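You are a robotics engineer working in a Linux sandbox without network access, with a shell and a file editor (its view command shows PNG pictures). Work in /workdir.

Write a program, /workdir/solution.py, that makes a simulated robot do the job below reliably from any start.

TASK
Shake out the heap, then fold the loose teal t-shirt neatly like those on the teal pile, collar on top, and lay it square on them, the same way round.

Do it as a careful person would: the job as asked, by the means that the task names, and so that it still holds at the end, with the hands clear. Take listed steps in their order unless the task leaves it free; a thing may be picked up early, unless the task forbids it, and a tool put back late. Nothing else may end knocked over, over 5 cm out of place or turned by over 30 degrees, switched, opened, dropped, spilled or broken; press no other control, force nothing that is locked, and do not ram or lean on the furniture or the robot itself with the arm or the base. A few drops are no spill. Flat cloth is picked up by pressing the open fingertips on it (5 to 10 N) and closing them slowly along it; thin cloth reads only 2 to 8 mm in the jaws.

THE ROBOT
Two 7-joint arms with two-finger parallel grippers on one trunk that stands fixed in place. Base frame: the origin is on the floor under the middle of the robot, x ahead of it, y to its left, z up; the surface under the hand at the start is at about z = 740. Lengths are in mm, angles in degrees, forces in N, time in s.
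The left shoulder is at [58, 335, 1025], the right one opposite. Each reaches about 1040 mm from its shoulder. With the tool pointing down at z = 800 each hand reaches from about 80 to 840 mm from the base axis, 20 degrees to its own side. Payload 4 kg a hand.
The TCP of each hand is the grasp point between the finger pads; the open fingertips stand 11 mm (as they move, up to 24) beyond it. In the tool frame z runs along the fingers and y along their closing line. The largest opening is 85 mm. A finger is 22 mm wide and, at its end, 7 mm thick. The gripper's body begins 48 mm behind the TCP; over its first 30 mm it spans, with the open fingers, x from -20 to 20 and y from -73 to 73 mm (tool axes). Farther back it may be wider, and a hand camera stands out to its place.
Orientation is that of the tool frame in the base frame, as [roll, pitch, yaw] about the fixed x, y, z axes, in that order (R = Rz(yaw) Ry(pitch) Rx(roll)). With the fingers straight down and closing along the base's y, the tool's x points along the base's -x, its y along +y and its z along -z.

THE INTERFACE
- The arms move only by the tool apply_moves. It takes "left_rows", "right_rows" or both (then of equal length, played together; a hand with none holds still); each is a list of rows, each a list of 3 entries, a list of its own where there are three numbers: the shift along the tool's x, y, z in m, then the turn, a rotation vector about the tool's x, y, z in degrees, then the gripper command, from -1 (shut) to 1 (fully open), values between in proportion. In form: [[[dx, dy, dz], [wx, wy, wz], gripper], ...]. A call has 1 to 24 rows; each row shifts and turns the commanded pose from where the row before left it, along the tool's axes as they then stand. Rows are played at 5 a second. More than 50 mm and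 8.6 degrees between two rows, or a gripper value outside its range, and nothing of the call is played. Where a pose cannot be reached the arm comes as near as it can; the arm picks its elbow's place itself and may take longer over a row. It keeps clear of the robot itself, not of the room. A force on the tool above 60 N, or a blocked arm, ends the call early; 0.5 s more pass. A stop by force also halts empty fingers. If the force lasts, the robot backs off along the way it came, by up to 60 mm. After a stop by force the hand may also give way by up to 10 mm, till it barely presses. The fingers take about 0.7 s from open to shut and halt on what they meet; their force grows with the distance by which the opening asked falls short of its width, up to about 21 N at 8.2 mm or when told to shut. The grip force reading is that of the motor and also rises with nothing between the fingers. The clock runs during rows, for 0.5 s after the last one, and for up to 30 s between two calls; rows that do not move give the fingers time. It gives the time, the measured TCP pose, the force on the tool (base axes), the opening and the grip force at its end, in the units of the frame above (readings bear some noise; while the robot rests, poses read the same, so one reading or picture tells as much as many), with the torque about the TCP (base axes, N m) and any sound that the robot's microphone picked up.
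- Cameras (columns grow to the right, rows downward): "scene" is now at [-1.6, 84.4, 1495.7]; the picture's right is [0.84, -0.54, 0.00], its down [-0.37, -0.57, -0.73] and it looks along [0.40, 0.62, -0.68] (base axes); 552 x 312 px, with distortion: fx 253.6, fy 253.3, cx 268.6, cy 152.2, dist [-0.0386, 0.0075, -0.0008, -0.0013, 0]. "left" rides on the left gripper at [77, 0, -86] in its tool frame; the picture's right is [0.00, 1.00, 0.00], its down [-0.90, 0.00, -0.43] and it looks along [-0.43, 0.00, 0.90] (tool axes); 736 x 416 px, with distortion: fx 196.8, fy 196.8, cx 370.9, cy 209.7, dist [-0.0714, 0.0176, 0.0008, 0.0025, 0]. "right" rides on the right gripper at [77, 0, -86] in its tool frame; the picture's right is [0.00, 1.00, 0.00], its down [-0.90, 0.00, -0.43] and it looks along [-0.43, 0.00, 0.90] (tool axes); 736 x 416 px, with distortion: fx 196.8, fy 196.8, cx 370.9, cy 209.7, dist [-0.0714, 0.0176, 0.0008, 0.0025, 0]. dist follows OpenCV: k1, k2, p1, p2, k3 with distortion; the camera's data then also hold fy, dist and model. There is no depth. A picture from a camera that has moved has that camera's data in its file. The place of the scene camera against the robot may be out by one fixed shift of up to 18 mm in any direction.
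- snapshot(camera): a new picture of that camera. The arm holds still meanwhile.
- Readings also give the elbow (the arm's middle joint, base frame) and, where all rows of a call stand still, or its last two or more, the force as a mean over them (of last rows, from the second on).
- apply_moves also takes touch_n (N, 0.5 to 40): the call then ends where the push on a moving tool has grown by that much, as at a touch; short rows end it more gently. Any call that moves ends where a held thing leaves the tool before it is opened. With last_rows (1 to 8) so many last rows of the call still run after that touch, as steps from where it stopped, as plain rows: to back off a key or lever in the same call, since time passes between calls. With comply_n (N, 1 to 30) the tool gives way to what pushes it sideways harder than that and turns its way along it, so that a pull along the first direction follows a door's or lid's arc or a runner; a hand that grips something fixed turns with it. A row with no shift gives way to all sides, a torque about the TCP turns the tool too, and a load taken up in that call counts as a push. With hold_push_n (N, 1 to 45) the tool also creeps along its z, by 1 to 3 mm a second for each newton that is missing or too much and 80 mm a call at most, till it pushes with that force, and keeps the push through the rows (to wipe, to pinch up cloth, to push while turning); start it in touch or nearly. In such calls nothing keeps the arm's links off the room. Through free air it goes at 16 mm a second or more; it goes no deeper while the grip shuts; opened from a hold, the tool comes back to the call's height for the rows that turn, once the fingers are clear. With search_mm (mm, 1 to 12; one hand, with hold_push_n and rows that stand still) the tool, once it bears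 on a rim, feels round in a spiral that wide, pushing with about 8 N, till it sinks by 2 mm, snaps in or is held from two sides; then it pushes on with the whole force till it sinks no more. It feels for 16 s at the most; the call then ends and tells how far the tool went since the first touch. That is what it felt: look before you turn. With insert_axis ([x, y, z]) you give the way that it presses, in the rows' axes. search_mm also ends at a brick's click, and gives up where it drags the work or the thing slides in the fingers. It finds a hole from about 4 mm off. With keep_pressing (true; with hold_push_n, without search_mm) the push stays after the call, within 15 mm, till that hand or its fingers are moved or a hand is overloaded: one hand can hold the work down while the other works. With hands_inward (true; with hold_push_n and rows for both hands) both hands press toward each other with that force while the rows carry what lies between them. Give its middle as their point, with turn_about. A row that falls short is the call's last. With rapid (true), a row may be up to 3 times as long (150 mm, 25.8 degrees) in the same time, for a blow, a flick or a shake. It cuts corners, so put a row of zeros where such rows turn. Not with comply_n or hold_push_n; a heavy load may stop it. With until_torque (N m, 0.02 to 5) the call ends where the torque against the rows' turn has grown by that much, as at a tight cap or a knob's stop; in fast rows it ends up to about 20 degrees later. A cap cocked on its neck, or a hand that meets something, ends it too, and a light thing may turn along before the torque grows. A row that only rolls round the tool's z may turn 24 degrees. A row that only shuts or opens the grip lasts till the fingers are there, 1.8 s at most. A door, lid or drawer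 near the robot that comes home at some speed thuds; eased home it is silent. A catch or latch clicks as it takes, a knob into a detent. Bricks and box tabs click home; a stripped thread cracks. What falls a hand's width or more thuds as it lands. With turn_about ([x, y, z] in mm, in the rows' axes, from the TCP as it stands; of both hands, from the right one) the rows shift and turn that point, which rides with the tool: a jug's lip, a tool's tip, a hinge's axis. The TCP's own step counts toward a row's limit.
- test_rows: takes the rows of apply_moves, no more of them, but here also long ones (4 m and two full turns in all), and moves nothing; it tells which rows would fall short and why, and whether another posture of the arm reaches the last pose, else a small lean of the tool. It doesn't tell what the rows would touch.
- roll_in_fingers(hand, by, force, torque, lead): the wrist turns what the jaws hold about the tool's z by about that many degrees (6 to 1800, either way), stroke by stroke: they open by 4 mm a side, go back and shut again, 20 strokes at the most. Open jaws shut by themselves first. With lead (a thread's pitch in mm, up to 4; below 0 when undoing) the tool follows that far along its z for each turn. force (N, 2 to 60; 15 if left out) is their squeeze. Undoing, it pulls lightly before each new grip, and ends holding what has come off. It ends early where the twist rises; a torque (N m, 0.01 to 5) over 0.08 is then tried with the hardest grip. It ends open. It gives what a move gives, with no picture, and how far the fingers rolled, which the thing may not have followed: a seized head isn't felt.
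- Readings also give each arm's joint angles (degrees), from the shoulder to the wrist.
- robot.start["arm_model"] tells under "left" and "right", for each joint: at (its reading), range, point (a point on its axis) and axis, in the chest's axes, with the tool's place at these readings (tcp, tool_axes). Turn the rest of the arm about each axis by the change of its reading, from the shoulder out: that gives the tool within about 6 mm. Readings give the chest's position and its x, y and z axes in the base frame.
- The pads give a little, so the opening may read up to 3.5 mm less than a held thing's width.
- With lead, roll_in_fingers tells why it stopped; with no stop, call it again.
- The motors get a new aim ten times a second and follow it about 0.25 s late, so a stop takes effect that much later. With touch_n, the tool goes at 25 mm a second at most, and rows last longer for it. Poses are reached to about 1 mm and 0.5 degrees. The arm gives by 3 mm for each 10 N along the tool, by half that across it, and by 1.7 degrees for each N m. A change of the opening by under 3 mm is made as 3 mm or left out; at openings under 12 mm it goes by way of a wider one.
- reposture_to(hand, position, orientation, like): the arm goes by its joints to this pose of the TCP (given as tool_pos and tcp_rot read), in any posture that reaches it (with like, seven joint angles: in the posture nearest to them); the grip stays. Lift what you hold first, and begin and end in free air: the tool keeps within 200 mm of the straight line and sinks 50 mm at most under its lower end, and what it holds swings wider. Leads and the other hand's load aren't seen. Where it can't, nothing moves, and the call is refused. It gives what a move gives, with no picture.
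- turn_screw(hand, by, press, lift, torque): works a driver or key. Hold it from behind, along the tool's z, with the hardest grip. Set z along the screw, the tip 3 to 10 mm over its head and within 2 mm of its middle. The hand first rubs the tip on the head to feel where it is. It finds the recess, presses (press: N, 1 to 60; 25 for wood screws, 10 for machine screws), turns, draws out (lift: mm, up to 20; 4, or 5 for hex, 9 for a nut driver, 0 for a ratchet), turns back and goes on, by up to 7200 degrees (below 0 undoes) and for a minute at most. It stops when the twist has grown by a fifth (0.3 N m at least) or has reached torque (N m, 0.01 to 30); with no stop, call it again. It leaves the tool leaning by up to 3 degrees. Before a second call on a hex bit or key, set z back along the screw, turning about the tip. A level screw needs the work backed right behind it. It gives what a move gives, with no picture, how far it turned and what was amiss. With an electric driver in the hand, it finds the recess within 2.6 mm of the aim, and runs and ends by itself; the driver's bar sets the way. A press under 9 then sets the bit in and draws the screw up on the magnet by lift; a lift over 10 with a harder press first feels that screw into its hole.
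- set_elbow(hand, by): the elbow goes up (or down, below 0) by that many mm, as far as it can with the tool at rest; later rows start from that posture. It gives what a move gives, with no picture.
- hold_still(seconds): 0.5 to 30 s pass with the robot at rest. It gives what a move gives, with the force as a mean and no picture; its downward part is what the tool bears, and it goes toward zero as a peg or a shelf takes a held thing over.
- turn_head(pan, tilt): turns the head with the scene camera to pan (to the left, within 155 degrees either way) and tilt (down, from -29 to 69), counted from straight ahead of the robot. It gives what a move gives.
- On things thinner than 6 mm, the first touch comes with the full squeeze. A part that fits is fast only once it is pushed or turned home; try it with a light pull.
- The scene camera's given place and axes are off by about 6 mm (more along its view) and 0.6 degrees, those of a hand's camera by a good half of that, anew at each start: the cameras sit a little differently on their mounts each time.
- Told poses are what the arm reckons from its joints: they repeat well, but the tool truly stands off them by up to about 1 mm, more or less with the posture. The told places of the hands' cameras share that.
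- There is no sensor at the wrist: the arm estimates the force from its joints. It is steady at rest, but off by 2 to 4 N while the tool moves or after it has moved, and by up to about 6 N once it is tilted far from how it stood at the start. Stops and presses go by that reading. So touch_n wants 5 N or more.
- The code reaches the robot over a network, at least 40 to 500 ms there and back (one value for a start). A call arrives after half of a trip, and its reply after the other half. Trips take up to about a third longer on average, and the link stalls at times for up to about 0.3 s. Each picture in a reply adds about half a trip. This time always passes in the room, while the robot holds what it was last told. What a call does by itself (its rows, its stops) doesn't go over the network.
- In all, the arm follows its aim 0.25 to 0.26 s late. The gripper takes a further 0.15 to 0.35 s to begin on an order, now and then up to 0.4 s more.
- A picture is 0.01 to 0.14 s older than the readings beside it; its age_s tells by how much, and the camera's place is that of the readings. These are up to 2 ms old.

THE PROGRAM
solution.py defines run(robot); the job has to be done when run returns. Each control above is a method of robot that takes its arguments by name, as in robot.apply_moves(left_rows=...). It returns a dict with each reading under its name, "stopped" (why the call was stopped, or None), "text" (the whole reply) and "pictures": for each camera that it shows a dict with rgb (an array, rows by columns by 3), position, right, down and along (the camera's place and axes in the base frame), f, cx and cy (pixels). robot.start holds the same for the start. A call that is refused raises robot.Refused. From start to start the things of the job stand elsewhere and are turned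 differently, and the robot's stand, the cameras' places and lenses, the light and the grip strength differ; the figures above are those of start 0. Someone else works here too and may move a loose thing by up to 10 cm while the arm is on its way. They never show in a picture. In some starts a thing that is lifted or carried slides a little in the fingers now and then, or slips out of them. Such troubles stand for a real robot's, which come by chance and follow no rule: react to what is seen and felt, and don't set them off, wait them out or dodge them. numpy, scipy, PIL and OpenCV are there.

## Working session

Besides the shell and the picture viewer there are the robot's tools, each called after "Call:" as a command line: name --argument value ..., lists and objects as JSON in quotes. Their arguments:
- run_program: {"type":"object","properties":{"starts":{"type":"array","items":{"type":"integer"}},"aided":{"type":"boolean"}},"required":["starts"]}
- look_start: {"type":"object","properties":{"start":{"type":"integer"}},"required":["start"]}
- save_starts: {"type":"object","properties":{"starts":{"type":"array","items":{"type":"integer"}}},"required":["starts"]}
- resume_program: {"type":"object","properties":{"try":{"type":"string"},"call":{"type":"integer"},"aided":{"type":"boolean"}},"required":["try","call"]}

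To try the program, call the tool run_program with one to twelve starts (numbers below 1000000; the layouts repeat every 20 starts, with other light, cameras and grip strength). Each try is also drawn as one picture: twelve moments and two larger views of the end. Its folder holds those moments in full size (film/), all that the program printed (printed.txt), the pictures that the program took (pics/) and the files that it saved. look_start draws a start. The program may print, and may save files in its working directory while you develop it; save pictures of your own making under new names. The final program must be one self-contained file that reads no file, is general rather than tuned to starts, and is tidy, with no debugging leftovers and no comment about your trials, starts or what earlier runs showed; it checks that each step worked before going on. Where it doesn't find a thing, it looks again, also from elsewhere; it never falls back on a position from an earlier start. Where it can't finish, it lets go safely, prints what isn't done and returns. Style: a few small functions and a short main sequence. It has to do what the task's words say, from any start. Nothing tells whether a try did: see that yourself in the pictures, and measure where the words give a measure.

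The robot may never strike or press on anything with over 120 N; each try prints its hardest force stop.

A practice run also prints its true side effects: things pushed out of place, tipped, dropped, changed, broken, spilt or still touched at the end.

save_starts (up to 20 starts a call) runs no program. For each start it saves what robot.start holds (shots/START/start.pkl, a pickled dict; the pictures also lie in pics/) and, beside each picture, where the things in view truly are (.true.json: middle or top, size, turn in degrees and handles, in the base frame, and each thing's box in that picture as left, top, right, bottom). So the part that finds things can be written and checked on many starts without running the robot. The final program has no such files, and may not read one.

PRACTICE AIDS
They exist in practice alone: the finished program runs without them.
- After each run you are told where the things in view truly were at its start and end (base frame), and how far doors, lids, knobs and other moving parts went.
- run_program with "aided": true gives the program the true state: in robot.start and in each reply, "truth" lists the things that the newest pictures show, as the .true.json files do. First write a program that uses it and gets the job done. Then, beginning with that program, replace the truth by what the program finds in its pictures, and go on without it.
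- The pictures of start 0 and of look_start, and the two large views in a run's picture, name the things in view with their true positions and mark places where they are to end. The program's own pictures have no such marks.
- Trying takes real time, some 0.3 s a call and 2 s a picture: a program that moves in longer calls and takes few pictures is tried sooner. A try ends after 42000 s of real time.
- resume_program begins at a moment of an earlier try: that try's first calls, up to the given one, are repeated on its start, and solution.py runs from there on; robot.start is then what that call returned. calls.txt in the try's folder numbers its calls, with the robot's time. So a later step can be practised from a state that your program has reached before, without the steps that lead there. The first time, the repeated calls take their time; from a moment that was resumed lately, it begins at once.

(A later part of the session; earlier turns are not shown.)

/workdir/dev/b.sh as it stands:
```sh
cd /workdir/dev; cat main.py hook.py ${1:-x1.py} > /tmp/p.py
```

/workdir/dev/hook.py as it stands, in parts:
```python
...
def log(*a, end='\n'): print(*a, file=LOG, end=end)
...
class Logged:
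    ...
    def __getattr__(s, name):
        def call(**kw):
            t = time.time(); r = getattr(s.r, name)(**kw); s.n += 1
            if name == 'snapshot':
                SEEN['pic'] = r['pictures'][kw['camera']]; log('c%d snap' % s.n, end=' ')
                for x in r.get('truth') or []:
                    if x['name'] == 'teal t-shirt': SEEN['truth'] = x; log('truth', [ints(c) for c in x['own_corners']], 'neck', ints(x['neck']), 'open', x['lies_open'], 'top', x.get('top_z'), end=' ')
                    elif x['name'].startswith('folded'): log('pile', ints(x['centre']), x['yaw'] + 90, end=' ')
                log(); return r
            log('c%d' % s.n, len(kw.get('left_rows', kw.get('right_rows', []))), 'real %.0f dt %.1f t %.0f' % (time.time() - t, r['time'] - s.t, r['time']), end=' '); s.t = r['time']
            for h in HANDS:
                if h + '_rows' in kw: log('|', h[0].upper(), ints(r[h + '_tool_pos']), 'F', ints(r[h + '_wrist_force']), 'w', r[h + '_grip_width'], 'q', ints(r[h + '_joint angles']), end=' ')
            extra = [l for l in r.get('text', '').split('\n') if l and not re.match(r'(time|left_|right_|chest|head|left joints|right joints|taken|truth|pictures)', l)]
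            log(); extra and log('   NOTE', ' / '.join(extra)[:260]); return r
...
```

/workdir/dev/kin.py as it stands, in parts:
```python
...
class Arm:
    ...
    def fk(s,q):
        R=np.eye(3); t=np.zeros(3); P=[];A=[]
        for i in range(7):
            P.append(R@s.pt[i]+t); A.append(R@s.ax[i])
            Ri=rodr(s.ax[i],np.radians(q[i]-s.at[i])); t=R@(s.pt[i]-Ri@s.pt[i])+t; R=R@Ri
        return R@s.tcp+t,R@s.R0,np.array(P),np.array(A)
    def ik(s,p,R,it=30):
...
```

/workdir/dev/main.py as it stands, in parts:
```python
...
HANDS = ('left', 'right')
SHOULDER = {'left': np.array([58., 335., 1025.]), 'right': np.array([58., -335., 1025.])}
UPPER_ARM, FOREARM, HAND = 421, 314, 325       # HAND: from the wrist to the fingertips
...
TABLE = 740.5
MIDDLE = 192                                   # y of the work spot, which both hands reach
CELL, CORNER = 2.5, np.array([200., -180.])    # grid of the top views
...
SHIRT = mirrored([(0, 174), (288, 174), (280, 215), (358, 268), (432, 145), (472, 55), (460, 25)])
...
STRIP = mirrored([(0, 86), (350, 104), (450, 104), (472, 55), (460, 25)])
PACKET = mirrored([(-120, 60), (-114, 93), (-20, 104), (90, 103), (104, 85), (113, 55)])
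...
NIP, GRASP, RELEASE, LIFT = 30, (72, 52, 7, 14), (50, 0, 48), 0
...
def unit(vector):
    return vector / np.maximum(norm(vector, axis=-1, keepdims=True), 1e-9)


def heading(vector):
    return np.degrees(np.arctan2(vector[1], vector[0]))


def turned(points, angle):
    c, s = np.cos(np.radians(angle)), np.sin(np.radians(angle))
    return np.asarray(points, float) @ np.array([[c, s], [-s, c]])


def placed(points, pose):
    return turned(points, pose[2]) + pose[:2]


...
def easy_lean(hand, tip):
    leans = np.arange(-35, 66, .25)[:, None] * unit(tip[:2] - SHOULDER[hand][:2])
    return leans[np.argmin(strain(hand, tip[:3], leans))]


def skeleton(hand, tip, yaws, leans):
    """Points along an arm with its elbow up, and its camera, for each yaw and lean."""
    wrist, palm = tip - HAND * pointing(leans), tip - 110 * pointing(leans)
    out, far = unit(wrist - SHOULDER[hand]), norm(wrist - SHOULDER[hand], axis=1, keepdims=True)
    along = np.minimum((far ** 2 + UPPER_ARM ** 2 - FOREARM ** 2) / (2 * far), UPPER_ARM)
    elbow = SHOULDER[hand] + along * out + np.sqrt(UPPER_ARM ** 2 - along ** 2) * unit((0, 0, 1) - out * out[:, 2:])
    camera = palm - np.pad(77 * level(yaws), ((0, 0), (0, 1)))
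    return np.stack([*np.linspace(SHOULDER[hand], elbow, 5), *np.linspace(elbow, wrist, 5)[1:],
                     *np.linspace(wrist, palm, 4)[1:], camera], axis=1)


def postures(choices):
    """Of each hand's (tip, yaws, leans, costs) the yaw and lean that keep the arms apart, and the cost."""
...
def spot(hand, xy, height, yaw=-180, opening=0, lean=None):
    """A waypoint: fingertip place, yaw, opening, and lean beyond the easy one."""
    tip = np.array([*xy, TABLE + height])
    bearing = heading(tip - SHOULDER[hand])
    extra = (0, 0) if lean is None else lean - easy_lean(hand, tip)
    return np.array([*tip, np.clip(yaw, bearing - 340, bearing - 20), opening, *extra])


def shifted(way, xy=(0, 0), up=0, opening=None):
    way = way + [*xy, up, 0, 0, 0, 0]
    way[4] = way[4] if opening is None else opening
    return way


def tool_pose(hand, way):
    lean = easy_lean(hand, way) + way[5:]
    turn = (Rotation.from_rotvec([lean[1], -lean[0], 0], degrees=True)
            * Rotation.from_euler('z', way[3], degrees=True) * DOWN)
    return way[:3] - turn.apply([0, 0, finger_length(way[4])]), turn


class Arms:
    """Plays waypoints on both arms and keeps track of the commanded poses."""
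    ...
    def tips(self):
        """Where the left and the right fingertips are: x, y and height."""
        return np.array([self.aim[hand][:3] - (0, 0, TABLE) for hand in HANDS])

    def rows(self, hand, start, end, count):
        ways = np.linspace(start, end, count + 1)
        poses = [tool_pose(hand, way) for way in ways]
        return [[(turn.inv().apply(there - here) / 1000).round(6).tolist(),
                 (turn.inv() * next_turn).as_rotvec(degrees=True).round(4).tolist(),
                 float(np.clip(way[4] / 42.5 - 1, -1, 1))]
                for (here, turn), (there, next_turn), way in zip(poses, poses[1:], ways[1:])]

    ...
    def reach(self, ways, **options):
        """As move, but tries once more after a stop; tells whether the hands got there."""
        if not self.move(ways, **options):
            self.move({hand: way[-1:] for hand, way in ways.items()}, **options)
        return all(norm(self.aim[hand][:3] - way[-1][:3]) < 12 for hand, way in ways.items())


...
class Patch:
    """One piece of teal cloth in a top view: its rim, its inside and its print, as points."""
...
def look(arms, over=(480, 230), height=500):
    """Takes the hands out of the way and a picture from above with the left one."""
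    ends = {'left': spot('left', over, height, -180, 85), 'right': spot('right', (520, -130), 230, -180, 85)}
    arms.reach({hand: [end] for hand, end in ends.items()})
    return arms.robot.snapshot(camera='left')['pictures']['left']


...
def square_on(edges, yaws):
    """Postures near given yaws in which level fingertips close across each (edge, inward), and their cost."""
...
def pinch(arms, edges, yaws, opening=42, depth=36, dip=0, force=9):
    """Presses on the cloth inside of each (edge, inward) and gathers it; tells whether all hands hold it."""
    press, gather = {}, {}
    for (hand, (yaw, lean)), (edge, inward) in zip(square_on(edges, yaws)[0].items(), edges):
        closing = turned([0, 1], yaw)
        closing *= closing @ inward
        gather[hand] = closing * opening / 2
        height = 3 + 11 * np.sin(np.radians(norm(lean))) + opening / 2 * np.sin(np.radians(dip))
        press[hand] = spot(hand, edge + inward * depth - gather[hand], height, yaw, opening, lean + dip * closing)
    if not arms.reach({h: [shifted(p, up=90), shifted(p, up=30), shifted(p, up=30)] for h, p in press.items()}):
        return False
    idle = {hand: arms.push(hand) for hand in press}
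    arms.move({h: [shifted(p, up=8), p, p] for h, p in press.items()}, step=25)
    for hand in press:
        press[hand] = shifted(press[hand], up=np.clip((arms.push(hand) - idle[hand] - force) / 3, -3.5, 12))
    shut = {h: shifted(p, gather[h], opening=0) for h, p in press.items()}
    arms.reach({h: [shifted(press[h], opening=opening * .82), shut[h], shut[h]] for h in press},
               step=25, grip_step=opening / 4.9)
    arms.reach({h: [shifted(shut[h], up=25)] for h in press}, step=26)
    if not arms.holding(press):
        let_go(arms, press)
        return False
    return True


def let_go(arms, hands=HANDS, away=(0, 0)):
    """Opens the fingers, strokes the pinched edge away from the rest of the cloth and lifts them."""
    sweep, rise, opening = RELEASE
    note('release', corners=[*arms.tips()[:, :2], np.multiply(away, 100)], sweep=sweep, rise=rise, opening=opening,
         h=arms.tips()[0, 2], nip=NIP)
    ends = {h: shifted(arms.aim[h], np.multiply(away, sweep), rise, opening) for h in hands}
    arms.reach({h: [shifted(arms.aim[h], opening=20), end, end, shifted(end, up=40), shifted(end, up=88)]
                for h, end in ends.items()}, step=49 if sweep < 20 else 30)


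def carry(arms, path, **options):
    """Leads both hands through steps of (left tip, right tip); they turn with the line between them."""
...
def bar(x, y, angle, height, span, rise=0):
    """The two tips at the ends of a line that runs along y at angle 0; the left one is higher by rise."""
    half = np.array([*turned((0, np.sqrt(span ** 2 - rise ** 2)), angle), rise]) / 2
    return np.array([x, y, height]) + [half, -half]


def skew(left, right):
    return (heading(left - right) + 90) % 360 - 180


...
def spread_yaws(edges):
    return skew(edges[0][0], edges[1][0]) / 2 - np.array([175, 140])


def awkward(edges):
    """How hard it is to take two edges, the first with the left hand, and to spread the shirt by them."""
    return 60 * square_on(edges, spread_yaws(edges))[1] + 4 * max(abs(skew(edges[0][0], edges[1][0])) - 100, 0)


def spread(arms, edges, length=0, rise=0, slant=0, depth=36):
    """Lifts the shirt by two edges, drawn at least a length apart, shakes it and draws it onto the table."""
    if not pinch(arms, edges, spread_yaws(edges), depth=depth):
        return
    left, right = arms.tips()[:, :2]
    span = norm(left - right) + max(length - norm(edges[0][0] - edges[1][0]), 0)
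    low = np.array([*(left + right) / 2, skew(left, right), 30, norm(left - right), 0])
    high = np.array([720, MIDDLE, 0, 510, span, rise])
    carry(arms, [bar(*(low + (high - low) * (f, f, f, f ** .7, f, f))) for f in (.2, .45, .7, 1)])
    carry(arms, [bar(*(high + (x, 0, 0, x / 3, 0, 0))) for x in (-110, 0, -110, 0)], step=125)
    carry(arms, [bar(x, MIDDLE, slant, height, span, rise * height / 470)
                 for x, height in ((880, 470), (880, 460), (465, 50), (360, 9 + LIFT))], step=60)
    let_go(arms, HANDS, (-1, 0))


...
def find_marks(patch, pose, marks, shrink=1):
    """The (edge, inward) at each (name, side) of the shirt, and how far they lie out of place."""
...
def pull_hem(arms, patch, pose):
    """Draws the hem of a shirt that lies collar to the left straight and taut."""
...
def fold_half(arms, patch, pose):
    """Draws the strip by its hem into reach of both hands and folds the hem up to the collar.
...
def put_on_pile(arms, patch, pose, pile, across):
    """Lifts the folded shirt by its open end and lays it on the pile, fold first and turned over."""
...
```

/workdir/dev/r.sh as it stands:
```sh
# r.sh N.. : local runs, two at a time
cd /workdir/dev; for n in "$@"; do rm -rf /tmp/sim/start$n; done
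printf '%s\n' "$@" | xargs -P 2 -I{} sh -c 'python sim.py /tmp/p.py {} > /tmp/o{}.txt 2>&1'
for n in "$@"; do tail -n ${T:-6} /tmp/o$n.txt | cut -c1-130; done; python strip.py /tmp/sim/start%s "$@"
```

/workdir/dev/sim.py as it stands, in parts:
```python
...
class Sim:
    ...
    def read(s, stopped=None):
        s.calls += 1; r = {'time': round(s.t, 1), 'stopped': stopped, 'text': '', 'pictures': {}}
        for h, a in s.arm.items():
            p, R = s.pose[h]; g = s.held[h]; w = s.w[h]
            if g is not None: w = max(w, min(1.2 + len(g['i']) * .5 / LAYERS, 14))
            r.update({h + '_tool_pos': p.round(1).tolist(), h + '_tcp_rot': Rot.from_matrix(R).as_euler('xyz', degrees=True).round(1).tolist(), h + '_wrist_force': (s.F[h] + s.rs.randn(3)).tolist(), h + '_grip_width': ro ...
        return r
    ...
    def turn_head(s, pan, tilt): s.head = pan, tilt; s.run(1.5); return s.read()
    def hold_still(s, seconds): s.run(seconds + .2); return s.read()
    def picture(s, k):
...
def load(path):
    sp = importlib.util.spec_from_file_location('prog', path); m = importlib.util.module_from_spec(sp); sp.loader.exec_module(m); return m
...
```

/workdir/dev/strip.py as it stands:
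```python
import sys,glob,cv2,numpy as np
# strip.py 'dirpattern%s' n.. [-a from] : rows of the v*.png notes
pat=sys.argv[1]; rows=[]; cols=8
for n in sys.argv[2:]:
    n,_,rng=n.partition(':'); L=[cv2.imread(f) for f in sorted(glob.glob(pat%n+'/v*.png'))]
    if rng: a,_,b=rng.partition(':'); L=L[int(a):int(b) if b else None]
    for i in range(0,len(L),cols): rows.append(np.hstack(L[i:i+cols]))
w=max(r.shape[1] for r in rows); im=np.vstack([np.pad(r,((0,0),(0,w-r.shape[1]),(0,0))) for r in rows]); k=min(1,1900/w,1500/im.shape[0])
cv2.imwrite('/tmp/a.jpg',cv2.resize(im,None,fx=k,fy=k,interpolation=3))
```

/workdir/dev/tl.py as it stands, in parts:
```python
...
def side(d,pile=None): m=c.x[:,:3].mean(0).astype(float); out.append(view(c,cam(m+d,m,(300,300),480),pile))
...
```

View /tmp/a.jpg

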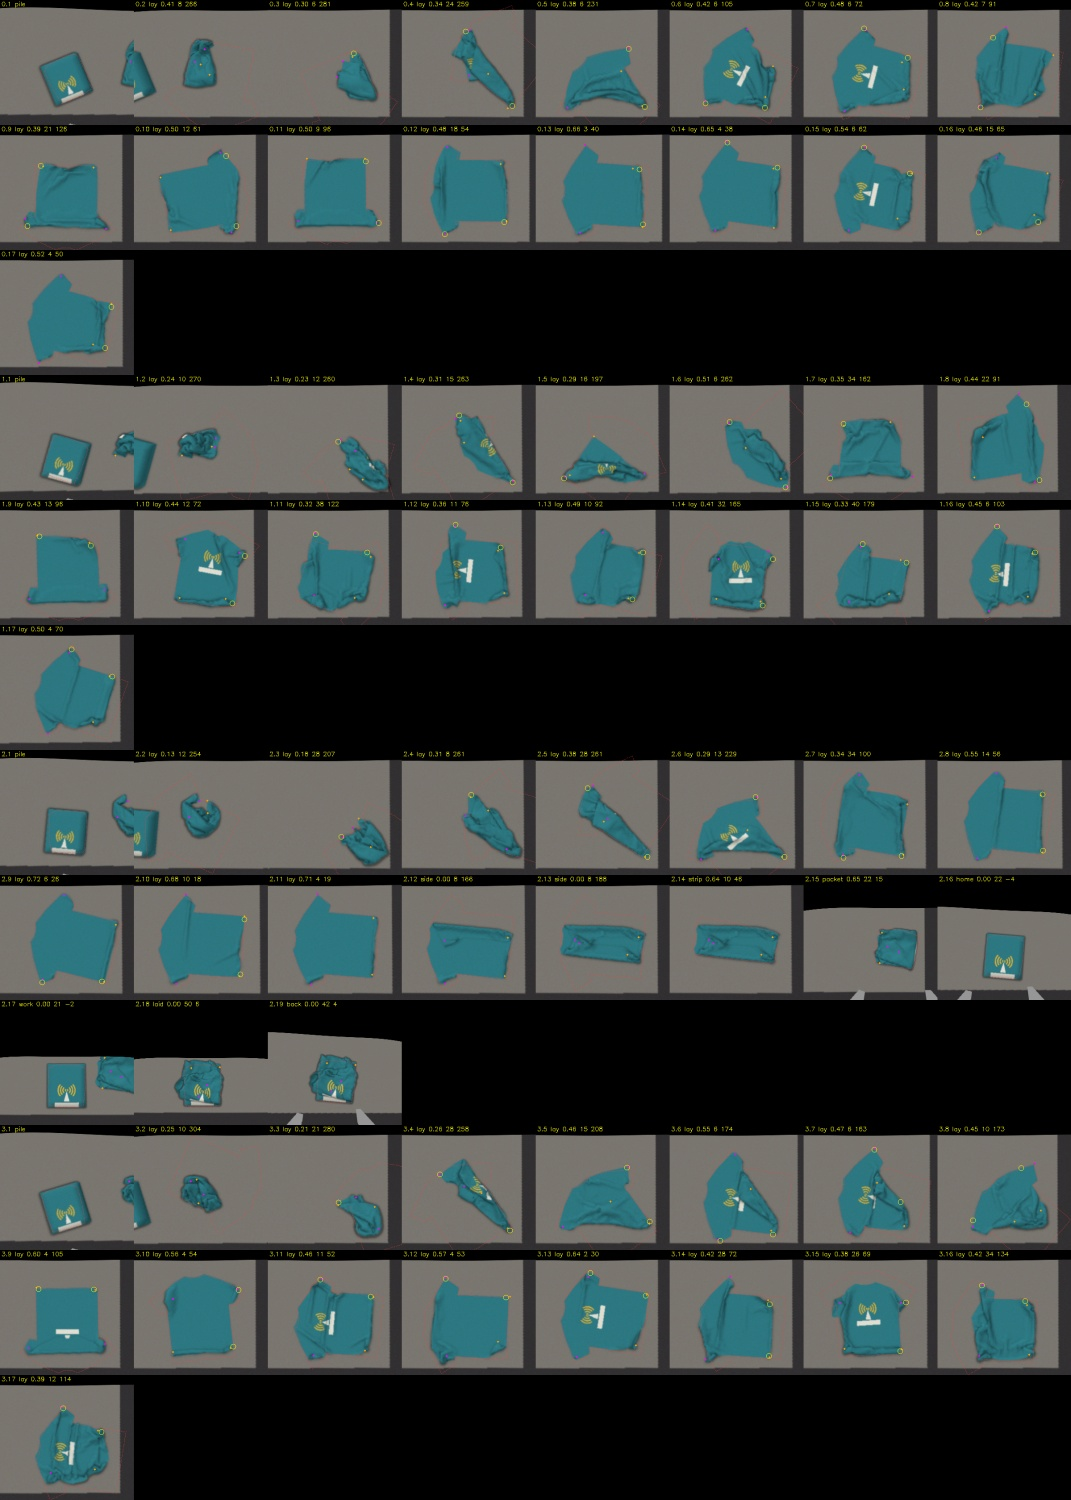

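```bash
cd /workdir/dev; for n in 0 1 2 3; do grep '## hold' /tmp/sim/start$n/log.txt | awk '{printf "%s%s ", $3, ($3=="side"?$4:"")}'; echo; done; cat /tmp/o[0-3].txt | grep -v trunk | cut -c1-110; python - <<'E'
import re,glob,numpy as np,main as m
from kin import Arm
A={h:Arm(h) for h in m.HANDS}; E={h:[] for h in m.HANDS}
for f in glob.glob('../runs/010_start*/log.txt'):
    for h,q in re.findall(r'\| ([LR]) \S+ \S+ \S+ .*? q ((?:-?\d+ ){7})',open(f).read()):
        h='left' if h=='L' else 'right'; p,R,P,_=A[h].fk(np.array(list(map(float,q.split())))); ax=R[:,2]; lean=m.unit(ax[:2])*np.degrees(np.arccos(min(1,-ax[2])))
        s=m.skeleton(h,p+24*ax,np.array([0.]),lean[None])[0]; n=m.unit(np.cross((0,0,1),s[8]-s[0])); E[h].append([(P[3]-s[4])@n,np.linalg.norm(P[5]-s[8]),np.hypot(P[3][0]+20,P[3][1])])
for h in E: print(h,np.percentile(E[h],[0,2,25,50,75,98,100],axis=0).T.round())
E
```

```text
heap tip ends corner side-1 side1 top corner top side1 side1 pull side-1 side1 side1 pull 
heap tip ends tip ends corner top hem side1 side-1 side1 hem side1 side-1 side1 side-1 
heap tip tip ends corner side1 pull side1 pull 
heap tip ends side-1 side-1 side1 top hem side-1 side1 side-1 side1 hem side1 side-1 side1 
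  !! arms t 175 call 83 -5 1 1 [375.  38. 922.] [707.  25. 880.]
  !! arms t 197 call 93 7 2 1 [402.  32. 971.] [660. -17. 894.]
== start 0 sim 329 awake 201 real 72
  !! arms t 107 call 53 11 0 1 [637. 335. 858.] [347. 398. 857.]
  !! arms t 113 call 57 14 0 1 [684. 334. 950.] [401. 304. 949.]
  !! arms t 129 call 63 -4 1 1 [354.  35. 913.] [719.  44. 877.]
== start 1 sim 342 awake 215 real 82
  !! singularleft t 2 call 1 [ -30.   -0.    1.   96.    0.   84. -138.]
  !! arms t 218 call 112 15 2 4 [579.   8. 913.] [451. -23. 876.]
  !! arms t 232 call 119 3 2 4 [587. 110. 935.] [479.  77. 910.]
== start 2 sim 285 awake 148 real 64
  !! arms t 110 call 53 9 1 1 [762. 200. 858.] [479.  63. 856.]
== start 3 sim 343 awake 220 real 83
left [[-127.  -33.   25.   60.   92.  202.  276.]
 [   9.    9.    9.    9.    9.    9.    9.]
 [ 190.  358.  443.  508.  553.  669.  723.]]
right [[-61. -17.  51.  80. 111. 170. 205.]
 [  9.   9.   9.   9.   9.   9.   9.]
 [ 60. 112. 180. 276. 306. 484. 516.]]
```

```bash
cd /workdir/dev; python - <<'E'
import re
s=open('main.py').read()
s=s.replace("""    elbow = SHOULDER[hand] + along * out + np.sqrt(UPPER_ARM ** 2 - along ** 2) * unit((0, 0, 1) - out * out[:, 2:])
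""","""    up = unit(ELBOW_WAY - out * (out @ ELBOW_WAY)[:, None])
    elbow = SHOULDER[hand] + along * out + np.sqrt(UPPER_ARM ** 2 - along ** 2) * up
""")
s=s.replace("ROOM = ","ELBOW_WAY = np.array([-.1, .25, 1])            # the elbows stand up and a little to the left\nROOM = ")
open('main.py','w').write(s)
E
grep -n 'def __init__' -A3 cloth.py | cut -c1-250; grep -E '^c11[0-9] ' /tmp/sim/start2/log.txt | cut -c1-200; python - <<'E'
import numpy as np,main as m
from main import *
def t(a,b,ya=-180,yb=-180):
    ch={}
    for hand,tip,y in zip(HANDS,np.array([a,b],float),(ya,yb)):
        leans=np.mgrid[-30:31:3,-30:31:3].reshape(2,-1).T+easy_lean(hand,tip); ch[hand]=(tip,np.full(len(leans),y),leans,0)
    p,c=postures(ch); print(a,b,[(v[1].round()) for v in p.values()],round(c,2))
t((587,110,910),(479,77,890)); t((600,140,760),(450,140,760)); t((375,38,900),(707,25,860),-130,-100); t((325,425,1000),(325,275,1000),-90,-90);t((560,425,800),(560,275,800),-90,-90)
for e in ([((370,-70),(0,1)),((709,1),(0,1))],[((340,450),(0,-1)),((720,370),(0,-1))],[((760,60),(0,1)),((360,60),(0,1))],[((360,60),(0,1)),((760,60),(0,1))],[((700,460),(0,-1)),((350,366),(0,-1))],[((700,-80),(0,1)),((350,18),(0,1))],[((700,420),(0,-1)),((360,420),(0,-1))],[((830,370),(-1,0)),((740,10),(-1,0))],[((300,370),(1,0)),((380,10),(1,0))]):
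    e=[(np.array(a,float),np.array(b,float)) for a,b in e]; p,c=square_on(e,spread_yaws(e)); print([x[0] for x in e],[(round(v[0]),v[1].round()) for v in p.values()],round(awkward(e)))
E
```

```text
201:    def __init__(s, bend=8., drag=2.2, mut=.5, muc=.8, dt=1e-3):
202-        s.U, s.side, s.T, s.face = mesh(layers=LAYERS); U = s.U; n = s.n = len(U); s.T = np.ascontiguousarray(s.T, np.int64)
203-        s.drag, s.mut, s.muc, s.dt = drag, mut, muc, dt
204-        ed = {}
c110 8 real 1 dt 2.3 t 215 | L 604 317 881 F 1 1 0 w 48.0 q 15 41 25 80 -18 62 -48 | R 527 -3 871 F 0 0 0 w 48.0 q 46 45 20 74 -16 64 42 
c111 6 real 0 dt 1.9 t 217 | L 479 230 1250 F -1 1 0 w 85.0 q 21 16 14 49 -5 110 -10 | R 520 -130 981 F -1 1 1 w 85.0 q 47 32 40 81 -21 74 -6 
c112 snap truth ['577 -6 759', '478 57 760', '540 324 748', '560 352 752'] neck 566 419 741 open 0 top None 
c113 9 real 0 dt 2.8 t 220 | L 596 -29 797 F -1 -1 -1 w 48.0 q 37 64 8 46 -5 76 -22 | R 440 -5 798 F 0 1 0 w 48.0 q 69 41 33 110 -30 23 -24 
c114 3 real 0 dt 1.3 t 221 | L 596 -29 767 F -1 0 1 w 48.0 q 38 66 8 47 -6 72 -22 | R 439 -5 768 F 0 0 0 w 48.0 q 66 44 29 111 -32 18 -23 
c115 7 real 1 dt 2.1 t 223 | L 600 -6 767 F 0 0 -1 w 5.7 q 36 64 8 51 -5 70 -20 | R 441 19 768 F 1 2 0 w 5.2 q 69 46 31 107 -32 21 -26 
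c116 1 real 0 dt 0.9 t 224 | L 600 -6 792 F 1 -2 0 w 5.7 q 36 62 8 50 -5 73 -20 | R 441 19 792 F -1 -2 0 w 5.2 q 71 43 34 107 -30 25 -27 
c117 9 real 1 dt 2.5 t 226 | L 558 -253 786 F -1 2 0 w 5.7 q 36 66 -10 52 -23 45 -15 | R 406 -246 789 F -1 0 1 w 5.2 q 7 32 5 125 -34 26 23 
c118 14 real 2 dt 3.5 t 230 | L 620 115 800 F 0 -1 -2 w 5.7 q 13 60 -2 58 -13 72 2 | R 463 131 800 F 0 0 0 w 5.2 q 55 51 13 76 -16 49 -42 
c119 5 real 1 dt 1.8 t 232 | L 622 128 885 F 0 -1 -1 w 48.0 q 12 54 -2 53 -13 82 0 | R 465 145 885 F -1 1 0 w 48.0 q 56 46 15 68 -14 61 -45 
(587, 110, 910) (479, 77, 890) [array([-12., -15.]), array([6., 9.])] 0.15
(600, 140, 760) (450, 140, 760) [array([-9., -6.]), array([6., 0.])] 0.05
(375, 38, 900) (707, 25, 860) [array([ 0., -3.]), array([14.,  8.])] 0.09
(325, 425, 1000) (325, 275, 1000) [array([-19.,  -7.]), array([ 5., 11.])] 0.19
(560, 425, 800) (560, 275, 800) [array([0., 0.]), array([15., 18.])] 0.16
[array([370., -70.]), array([709.,   1.])] [(-187, array([20., -3.])), (-178, array([16.,  1.]))] 33
[array([340., 450.]), array([720., 370.])] [(-178, array([-8., -0.])), (-143, array([35., 26.]))] 229
[array([760.,  60.]), array([360.,  60.])] [(-181, array([16., -0.])), (-182, array([-0.,  0.]))] 6
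[array([360.,  60.]), array([760.,  60.])] [(-182, array([ 8., -0.])), (-176, array([32.,  2.]))] 29
[array([700., 460.]), array([350., 366.])] [(-184, array([24., -2.])), (-153, array([14.,  7.]))] 59
[array([700., -80.]), array([350.,  18.])] [(-188, array([16., -2.])), (-180, array([8., 0.]))] 35
[array([700., 420.]), array([360., 420.])] [(-187, array([28., -4.])), (-137, array([17., 16.]))] 113
[array([830., 370.]), array([740.,  10.])] [(-117, array([15., 28.])), (-98, array([ 4., 28.]))] 84
[array([300., 370.]), array([380.,  10.])] [(-97, array([ -2., -20.])), (-93, array([-0., -0.]))] 21
```

```bash
cd /workdir/dev; sed -i 's/def __init__(s, bend=8.,/def __init__(s, bend=8. if LAYERS == 2 else 22.,/' cloth.py; python - <<'E'
s=open('main.py').read()
s=s.replace('''def tool_pose(hand, way):''','''def clear_of(hand, way):
    """A waypoint above another one, and off to the hand's own side."""
    return shifted(way, (0, 70 if hand == 'left' else -70), 125)


def tool_pose(hand, way):''')
s=s.replace("""    if not arms.reach({h: [shifted(p, up=90), shifted(p, up=30), shifted(p, up=30)] for h, p in press.items()}):""","""    if not arms.reach({h: [clear_of(h, p), shifted(p, up=70), *[shifted(p, up=30)] * 2] for h, p in press.items()}):""")
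s=s.replace("end, end, shifted(end, up=40), shifted(end, up=88)]\n                for h, end in ends.items()}, step=49 if sweep < 20 else 30)","end, end, shifted(end, up=48), clear_of(h, end)]\n                for h, end in ends.items()}, step=49)")
s=s.replace("    ends = {h: shifted(arms.aim[h], np.multiply(away, sweep), rise, opening) for h in hands}\n    arms.reach({h: [shifted(arms.aim[h], opening=20), end,","    ends = {h: shifted(arms.aim[h], np.multiply(away, sweep), rise, opening) for h in hands}\n    arms.reach({h: [shifted(arms.aim[h], opening=20), (shifted(arms.aim[h], opening=20) + end) / 2, end,")
s=s.replace("(465, 50), (360, 9 + LIFT)","(458, 50), (352, 9 + LIFT)")
open('main.py','w').write(s)
E
sh b.sh; time LAYERS=2 FLAT=1 sh r.sh 0 1; cp /tmp/a.jpg /tmp/a1.jpg; time LAYERS=2 FLAT=-1 sh r.sh 2 3; python strip.py /tmp/sim/start%s 0:1 1:1 2:1 3:1; grep -h -A8 Trace /tmp/sim/start[0-3]/log.txt | head -20;for n in 0 1 2 3; do grep '## hold' /tmp/sim/start$n/log.txt | awk '{printf "%s%s ", $3, ($3=="side"?$4:"")}'; echo; done
```

```text
== start 0 sim 111 awake 42 real 60
== start 1 sim 109 awake 43 real 64
  !! singularleft t 2 call 1 [ -30.   -0.    1.   96.    0.   84. -138.]
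  !! arms t 9 call 5 9 1 1 [344.   7. 836.] [728.  -3. 838.]
  !! singularright t 102 call 50 [ 73.  43.  31. 117.  -4.  10. -61.]
== start 2 sim 168 awake 78 real 105
  !! arms t 9 call 5 5 1 1 [362.  -0. 836.] [755.  12. 838.]
  !! trunk t 25 call 12 right [ 104.  -49. 1335.]
  !! singularright t 136 call 67 [ 68.  38.  29. 121. -11.   7. -41.]
== start 3 sim 205 awake 96 real 130


top side1 pull 
top side1 pull side1 pull 
real	1m4.024s
user	2m3.460s
sys	0m0.320s

real	2m10.039s
user	3m53.209s
sys	0m0.438s
```

View /tmp/a.jpg

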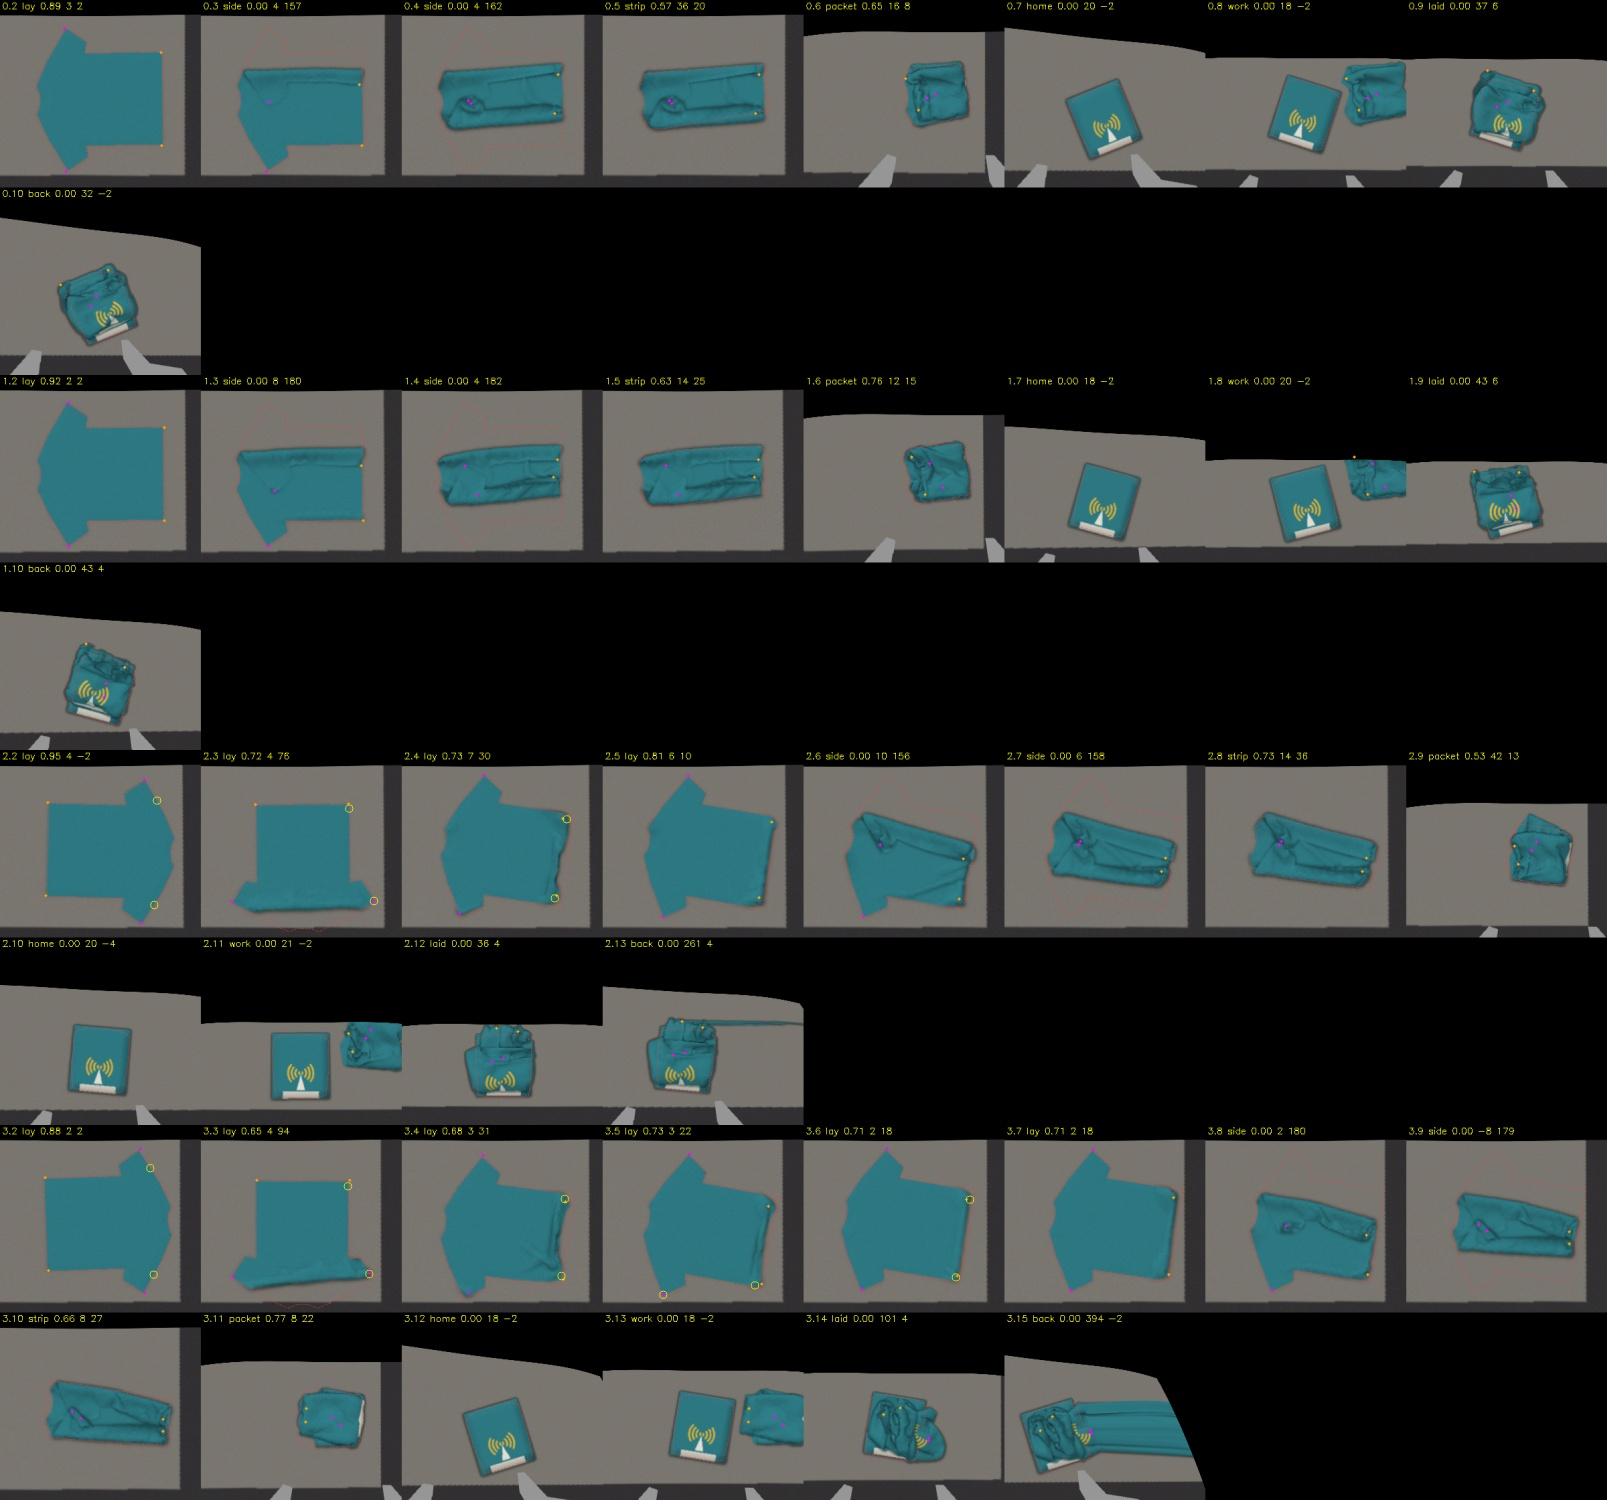

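```bash
cd /workdir/dev; python - <<'E'
import re,glob,numpy as np,main as m,pickle
from kin import Arm
A={h:Arm(h) for h in m.HANDS}; E={h:[] for h in m.HANDS}
for f in glob.glob('../runs/010_start*/log.txt'):
    s=int(re.search(r'start(\d+)',f)[1])
    for h,q in re.findall(r'\| ([LR]) \S+ \S+ \S+ .*? q ((?:-?\d+ ){7})',open(f).read()):
        h='left' if h=='L' else 'right'; p,R,P,_=A[h].fk(np.array(list(map(float,q.split())))); S=m.SHOULDER[h]; out=m.unit(P[5]-S); n=m.unit(np.cross((0,0,1),out)); up=np.cross(out,n); e=P[3]-S
        E[h].append([m.heading(out),np.degrees(np.arctan2(e@n,e@up)),s,np.linalg.norm(P[5]-S)])
for h in E:
    e=np.array(E[h]); print(h)
    for b in range(-70,80,15):
        k=(e[:,0]>=b)&(e[:,0]<b+15)
        if k.sum()>3: print('  ',b,k.sum(),np.percentile(e[k,1],[5,50,95]).round())
    print('  by start',[int(np.median(e[e[:,2]==s,1])) for s in range(12)])
print([[int(m.heading(np.array(pickle.load(open(f'../shots/{s}/start.pkl','rb'))[h+'_tool_pos'])-m.SHOULDER[h])) for h in m.HANDS] for s in range(12)])
E
```

```text
left
   -55 34 [-1. 20. 28.]
   -40 104 [-6. 18. 42.]
   -25 304 [-4. 20. 39.]
   -10 343 [-5. 17. 51.]
   5 413 [-1. 18. 47.]
   20 265 [-2.  8. 30.]
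   35 17 [-23.  10.  48.]
   50 5 [-6. 11. 43.]
  by start [1, 4, 22, 18, 10, 18, 8, 16, 20, 20, 20, 16]
right
   5 9 [ 0.  3. 10.]
   20 539 [-3. 24. 40.]
   35 289 [ 2. 22. 38.]
   50 306 [ 8. 21. 39.]
   65 17 [ 9. 21. 28.]
  by start [21, 24, 23, 16, 16, 25, 26, 23, 22, 21, 19, 30]
[[33, 48], [28, 47], [30, 50], [33, 46], [23, 47], [25, 46], [28, 47], [30, 46], [24, 50], [18, 51], [35, 50], [27, 49]]
```

```bash
cd /workdir/dev; python - <<'E'
s=open('main.py').read()
s=s.replace("np.array([-.1, .25, 1])            #","np.array([-.05, .15, 1])           #")
s=s.replace('''    def rows(self, hand, start, end, count):''','''    def raise_elbows(self):
        """Brings elbows that have drifted to one side back over their arms."""
        for hand in HANDS:
            aside = turned(self.state[hand + '_elbow'][:2] - SHOULDER[hand][:2], -heading(self.aim[hand][:3] - SHOULDER[hand]))
            if abs(aside[1]) > 50:
                self.state = self.robot.set_elbow(hand=hand, by=100)

    def rows(self, hand, start, end, count):''')
s=s.replace("""    arms.reach({hand: [end] for hand, end in ends.items()})
    return""","""    arms.reach({hand: [end] for hand, end in ends.items()})
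    arms.raise_elbows()
    return""")
open('main.py','w').write(s)
s=open('sim.py').read()
s=s.replace("h + '_joint angles': a.q.round(1).tolist()})","h + '_joint angles': a.q.round(1).tolist(), h + '_elbow': a.fk(a.q)[2][3].tolist()})")
s=s.replace("    def hold_still(","""    def set_elbow(s, hand, by):
        for k in range(150): s.arm[hand].ik(*s.pose[hand])
        s.run(1.5); return s.read()
    def hold_still(""")
open('sim.py','w').write(s)
s=open('hook.py').read()
s=s.replace("if h + '_rows' in kw: log(","if h + '_rows' in kw or kw.get('hand') == h: log(")
s=s.replace("log('c%d' % s.n, len(","log('c%d' % s.n, name[:9] * (name != 'apply_moves'), len(")
open('hook.py','w').write(s)
E
cat > x2.py <<'E'


def fake(outline, pose):
    return Patch(np.int32((placed(outline, np.array(pose, float)) - CORNER) / CELL)[:, None], np.zeros((560, 350), bool)), np.array(pose, float)
def run(robot):
    global TABLE, peek
    TABLE += 100; Arms.holding = lambda *a: True; peek = lambda *a: 0
    arms = Arms(Logged(robot)); SEEN['robot'] = arms.robot
    def park():
        arms.reach({'left': [spot('left', (480, 230), 400, -180, 85)], 'right': [spot('right', (520, -130), 130, -180, 85)]}); arms.raise_elbows()
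    try:
        park()
        if START == 0:
            for pose, marks, how in (((550, 430, -85), [('shoulder', -1), ('shoulder', 1)], (400, 0, 0)), ((730, 190, 180), [('sleeve', 1), ('side', 1)], (358, 40, 9)), ((320, 190, 0), [('sleeve', 1), ('side', 1)], (358, 40, 9))):
                log('HOLD', pose); e = find_marks(*fake(SHIRT, pose), marks)[0]
                if pinch(arms, e, spread_yaws(e)):
                    left, right = arms.tips()[:, :2]; low = np.array([*(left + right) / 2, skew(left, right), 30, norm(left - right), 0]); high = np.array([720, MIDDLE, 0, 410, 360, 0])
                    carry(arms, [bar(*(low + (high - low) * (f, f, f, f ** .7, f, f))) for f in (.2, .45, .7, 1)])
                park()
        else:
            pose = (500, -15, 84); log('PULL'); pull_hem(arms, *fake(SHIRT, pose)); park()
            log('HALF'); g = fold_half(arms, *fake(STRIP, pose)); park()
            log('PUT'); put_on_pile(arms, *fake(PACKET, g), np.array([470, 350, -12 if START == 1 else 15.]), 70); park()
    except Exception:
        import traceback; log(traceback.format_exc())
E
sh b.sh x2.py; LAYERS=1 sh r.sh 0 1 2>&1 | grep -v -i 'error\|trace\|File\|^ *[w^]' | head; tail -n 2 /tmp/sim/start[01]/log.txt | cut -c1-150; cp /tmp/p.py ../solution.py
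```

```text
  !! trunk t 38 call 16 right [ 109.  -30. 1316.]
  !! singularleft t 38 call 16 [-43.  40. -33. 103. -14.   8.  50.]
== start 0 sim 49 awake 1 real 2
== start 1 sim 57 awake 1 real 3
==> /tmp/sim/start0/log.txt <==
c21  11 real 0 dt 3.3 t 46 | L 706 371 1269 F 1 2 2 w 0.0 q 5 23 18 49 -11 72 -52 | R 704 4 1266 F -1 1 -1 w 0.0 q 22 27 -11 51 8 54 77 
c22  11 real 0 dt 2.9 t 49 | L 479 230 1250 F -2 0 0 w 85.0 q 16 17 6 49 -2 110 -12 | R 520 -130 980 F 1 0 0 w 85.0 q 30 29 10 80 -5 71 -19 

==> /tmp/sim/start1/log.txt <==
c26  8 real 0 dt 2.3 t 55 | L 587 468 1045 F -1 0 0 w 48.0 q -12 34 8 60 -7 88 -61 | R 553 184 1044 F 0 -1 1 w 48.0 q 39 42 -18 51 14 65 28 
c27  8 real 0 dt 2.3 t 57 | L 479 230 1251 F 1 -1 -1 w 85.0 q 6 17 -12 48 4 110 -16 | R 520 -130 981 F 1 -1 1 w 85.0 q 23 29 0 80 0 71 -24 
```

Call:
run_program --starts '[0,1,2]' --aided true

```text
start 0: the program ran to its end; ended at 44 s after 16 calls; force stops 0; side effects: none; picture: runs/011_start0/film.png
truly, at the start (base frame, mm): teal t-shirt middle [551.0, 436.0, 770.0], its own corners (two of the hem, then the upper outer ends) [[631.0, 429.0, 742.0], [557.0, 466.0, 745.0], [549.0, 522.0, 741.0], [621.0, 358.0, 741.0]], the middle of its top edge [451.0, 444.0, 749.0], 17% lying open; folded teal t-shirt middle [480.0, 846.0, 771.0], turned -68.0 degrees; folded teal t-shirt middle [488.0, 856.0, 750.0], turned -71.0 degrees
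truly, at the end (base frame, mm): teal t-shirt middle [551.0, 436.0, 770.0], its own corners (two of the hem, then the upper outer ends) [[631.0, 429.0, 742.0], [557.0, 466.0, 745.0], [549.0, 522.0, 741.0], [621.0, 358.0, 741.0]], the middle of its top edge [451.0, 444.0, 749.0], 17% lying open

start 1: the program ran to its end; ended at 67 s after 26 calls; force stops 0; side effects: none; picture: runs/011_start1/film.png
truly, at the start (base frame, mm): teal t-shirt middle [540.0, 439.0, 770.0], its own corners (two of the hem, then the upper outer ends) [[500.0, 509.0, 742.0], [512.0, 427.0, 745.0], [471.0, 388.0, 741.0], [564.0, 541.0, 741.0]], the middle of its top edge [592.0, 353.0, 749.0], 17% lying open; folded teal t-shirt middle [453.0, 820.0, 771.0], turned -106.0 degrees; folded teal t-shirt middle [462.0, 819.0, 750.0], turned -108.0 degrees
truly, at the end (base frame, mm): teal t-shirt middle [540.0, 439.0, 770.0], its own corners (two of the hem, then the upper outer ends) [[500.0, 509.0, 742.0], [512.0, 427.0, 745.0], [471.0, 388.0, 741.0], [564.0, 541.0, 741.0]], the middle of its top edge [592.0, 353.0, 749.0], 17% lying open

start 2: the program ran to its end; ended at 70 s after 28 calls; force stops 0; side effects: none; picture: runs/011_start2/film.png
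truly, at the start (base frame, mm): teal t-shirt middle [542.0, 441.0, 770.0], its own corners (two of the hem, then the upper outer ends) [[532.0, 521.0, 742.0], [512.0, 440.0, 745.0], [458.0, 421.0, 741.0], [604.0, 526.0, 741.0]], the middle of its top edge [556.0, 341.0, 749.0], 17% lying open
truly, at the end (base frame, mm): teal t-shirt middle [542.0, 441.0, 770.0], its own corners (two of the hem, then the upper outer ends) [[532.0, 521.0, 742.0], [512.0, 440.0, 745.0], [458.0, 421.0, 741.0], [604.0, 526.0, 741.0]], the middle of its top edge [556.0, 341.0, 749.0], 17% lying open
```

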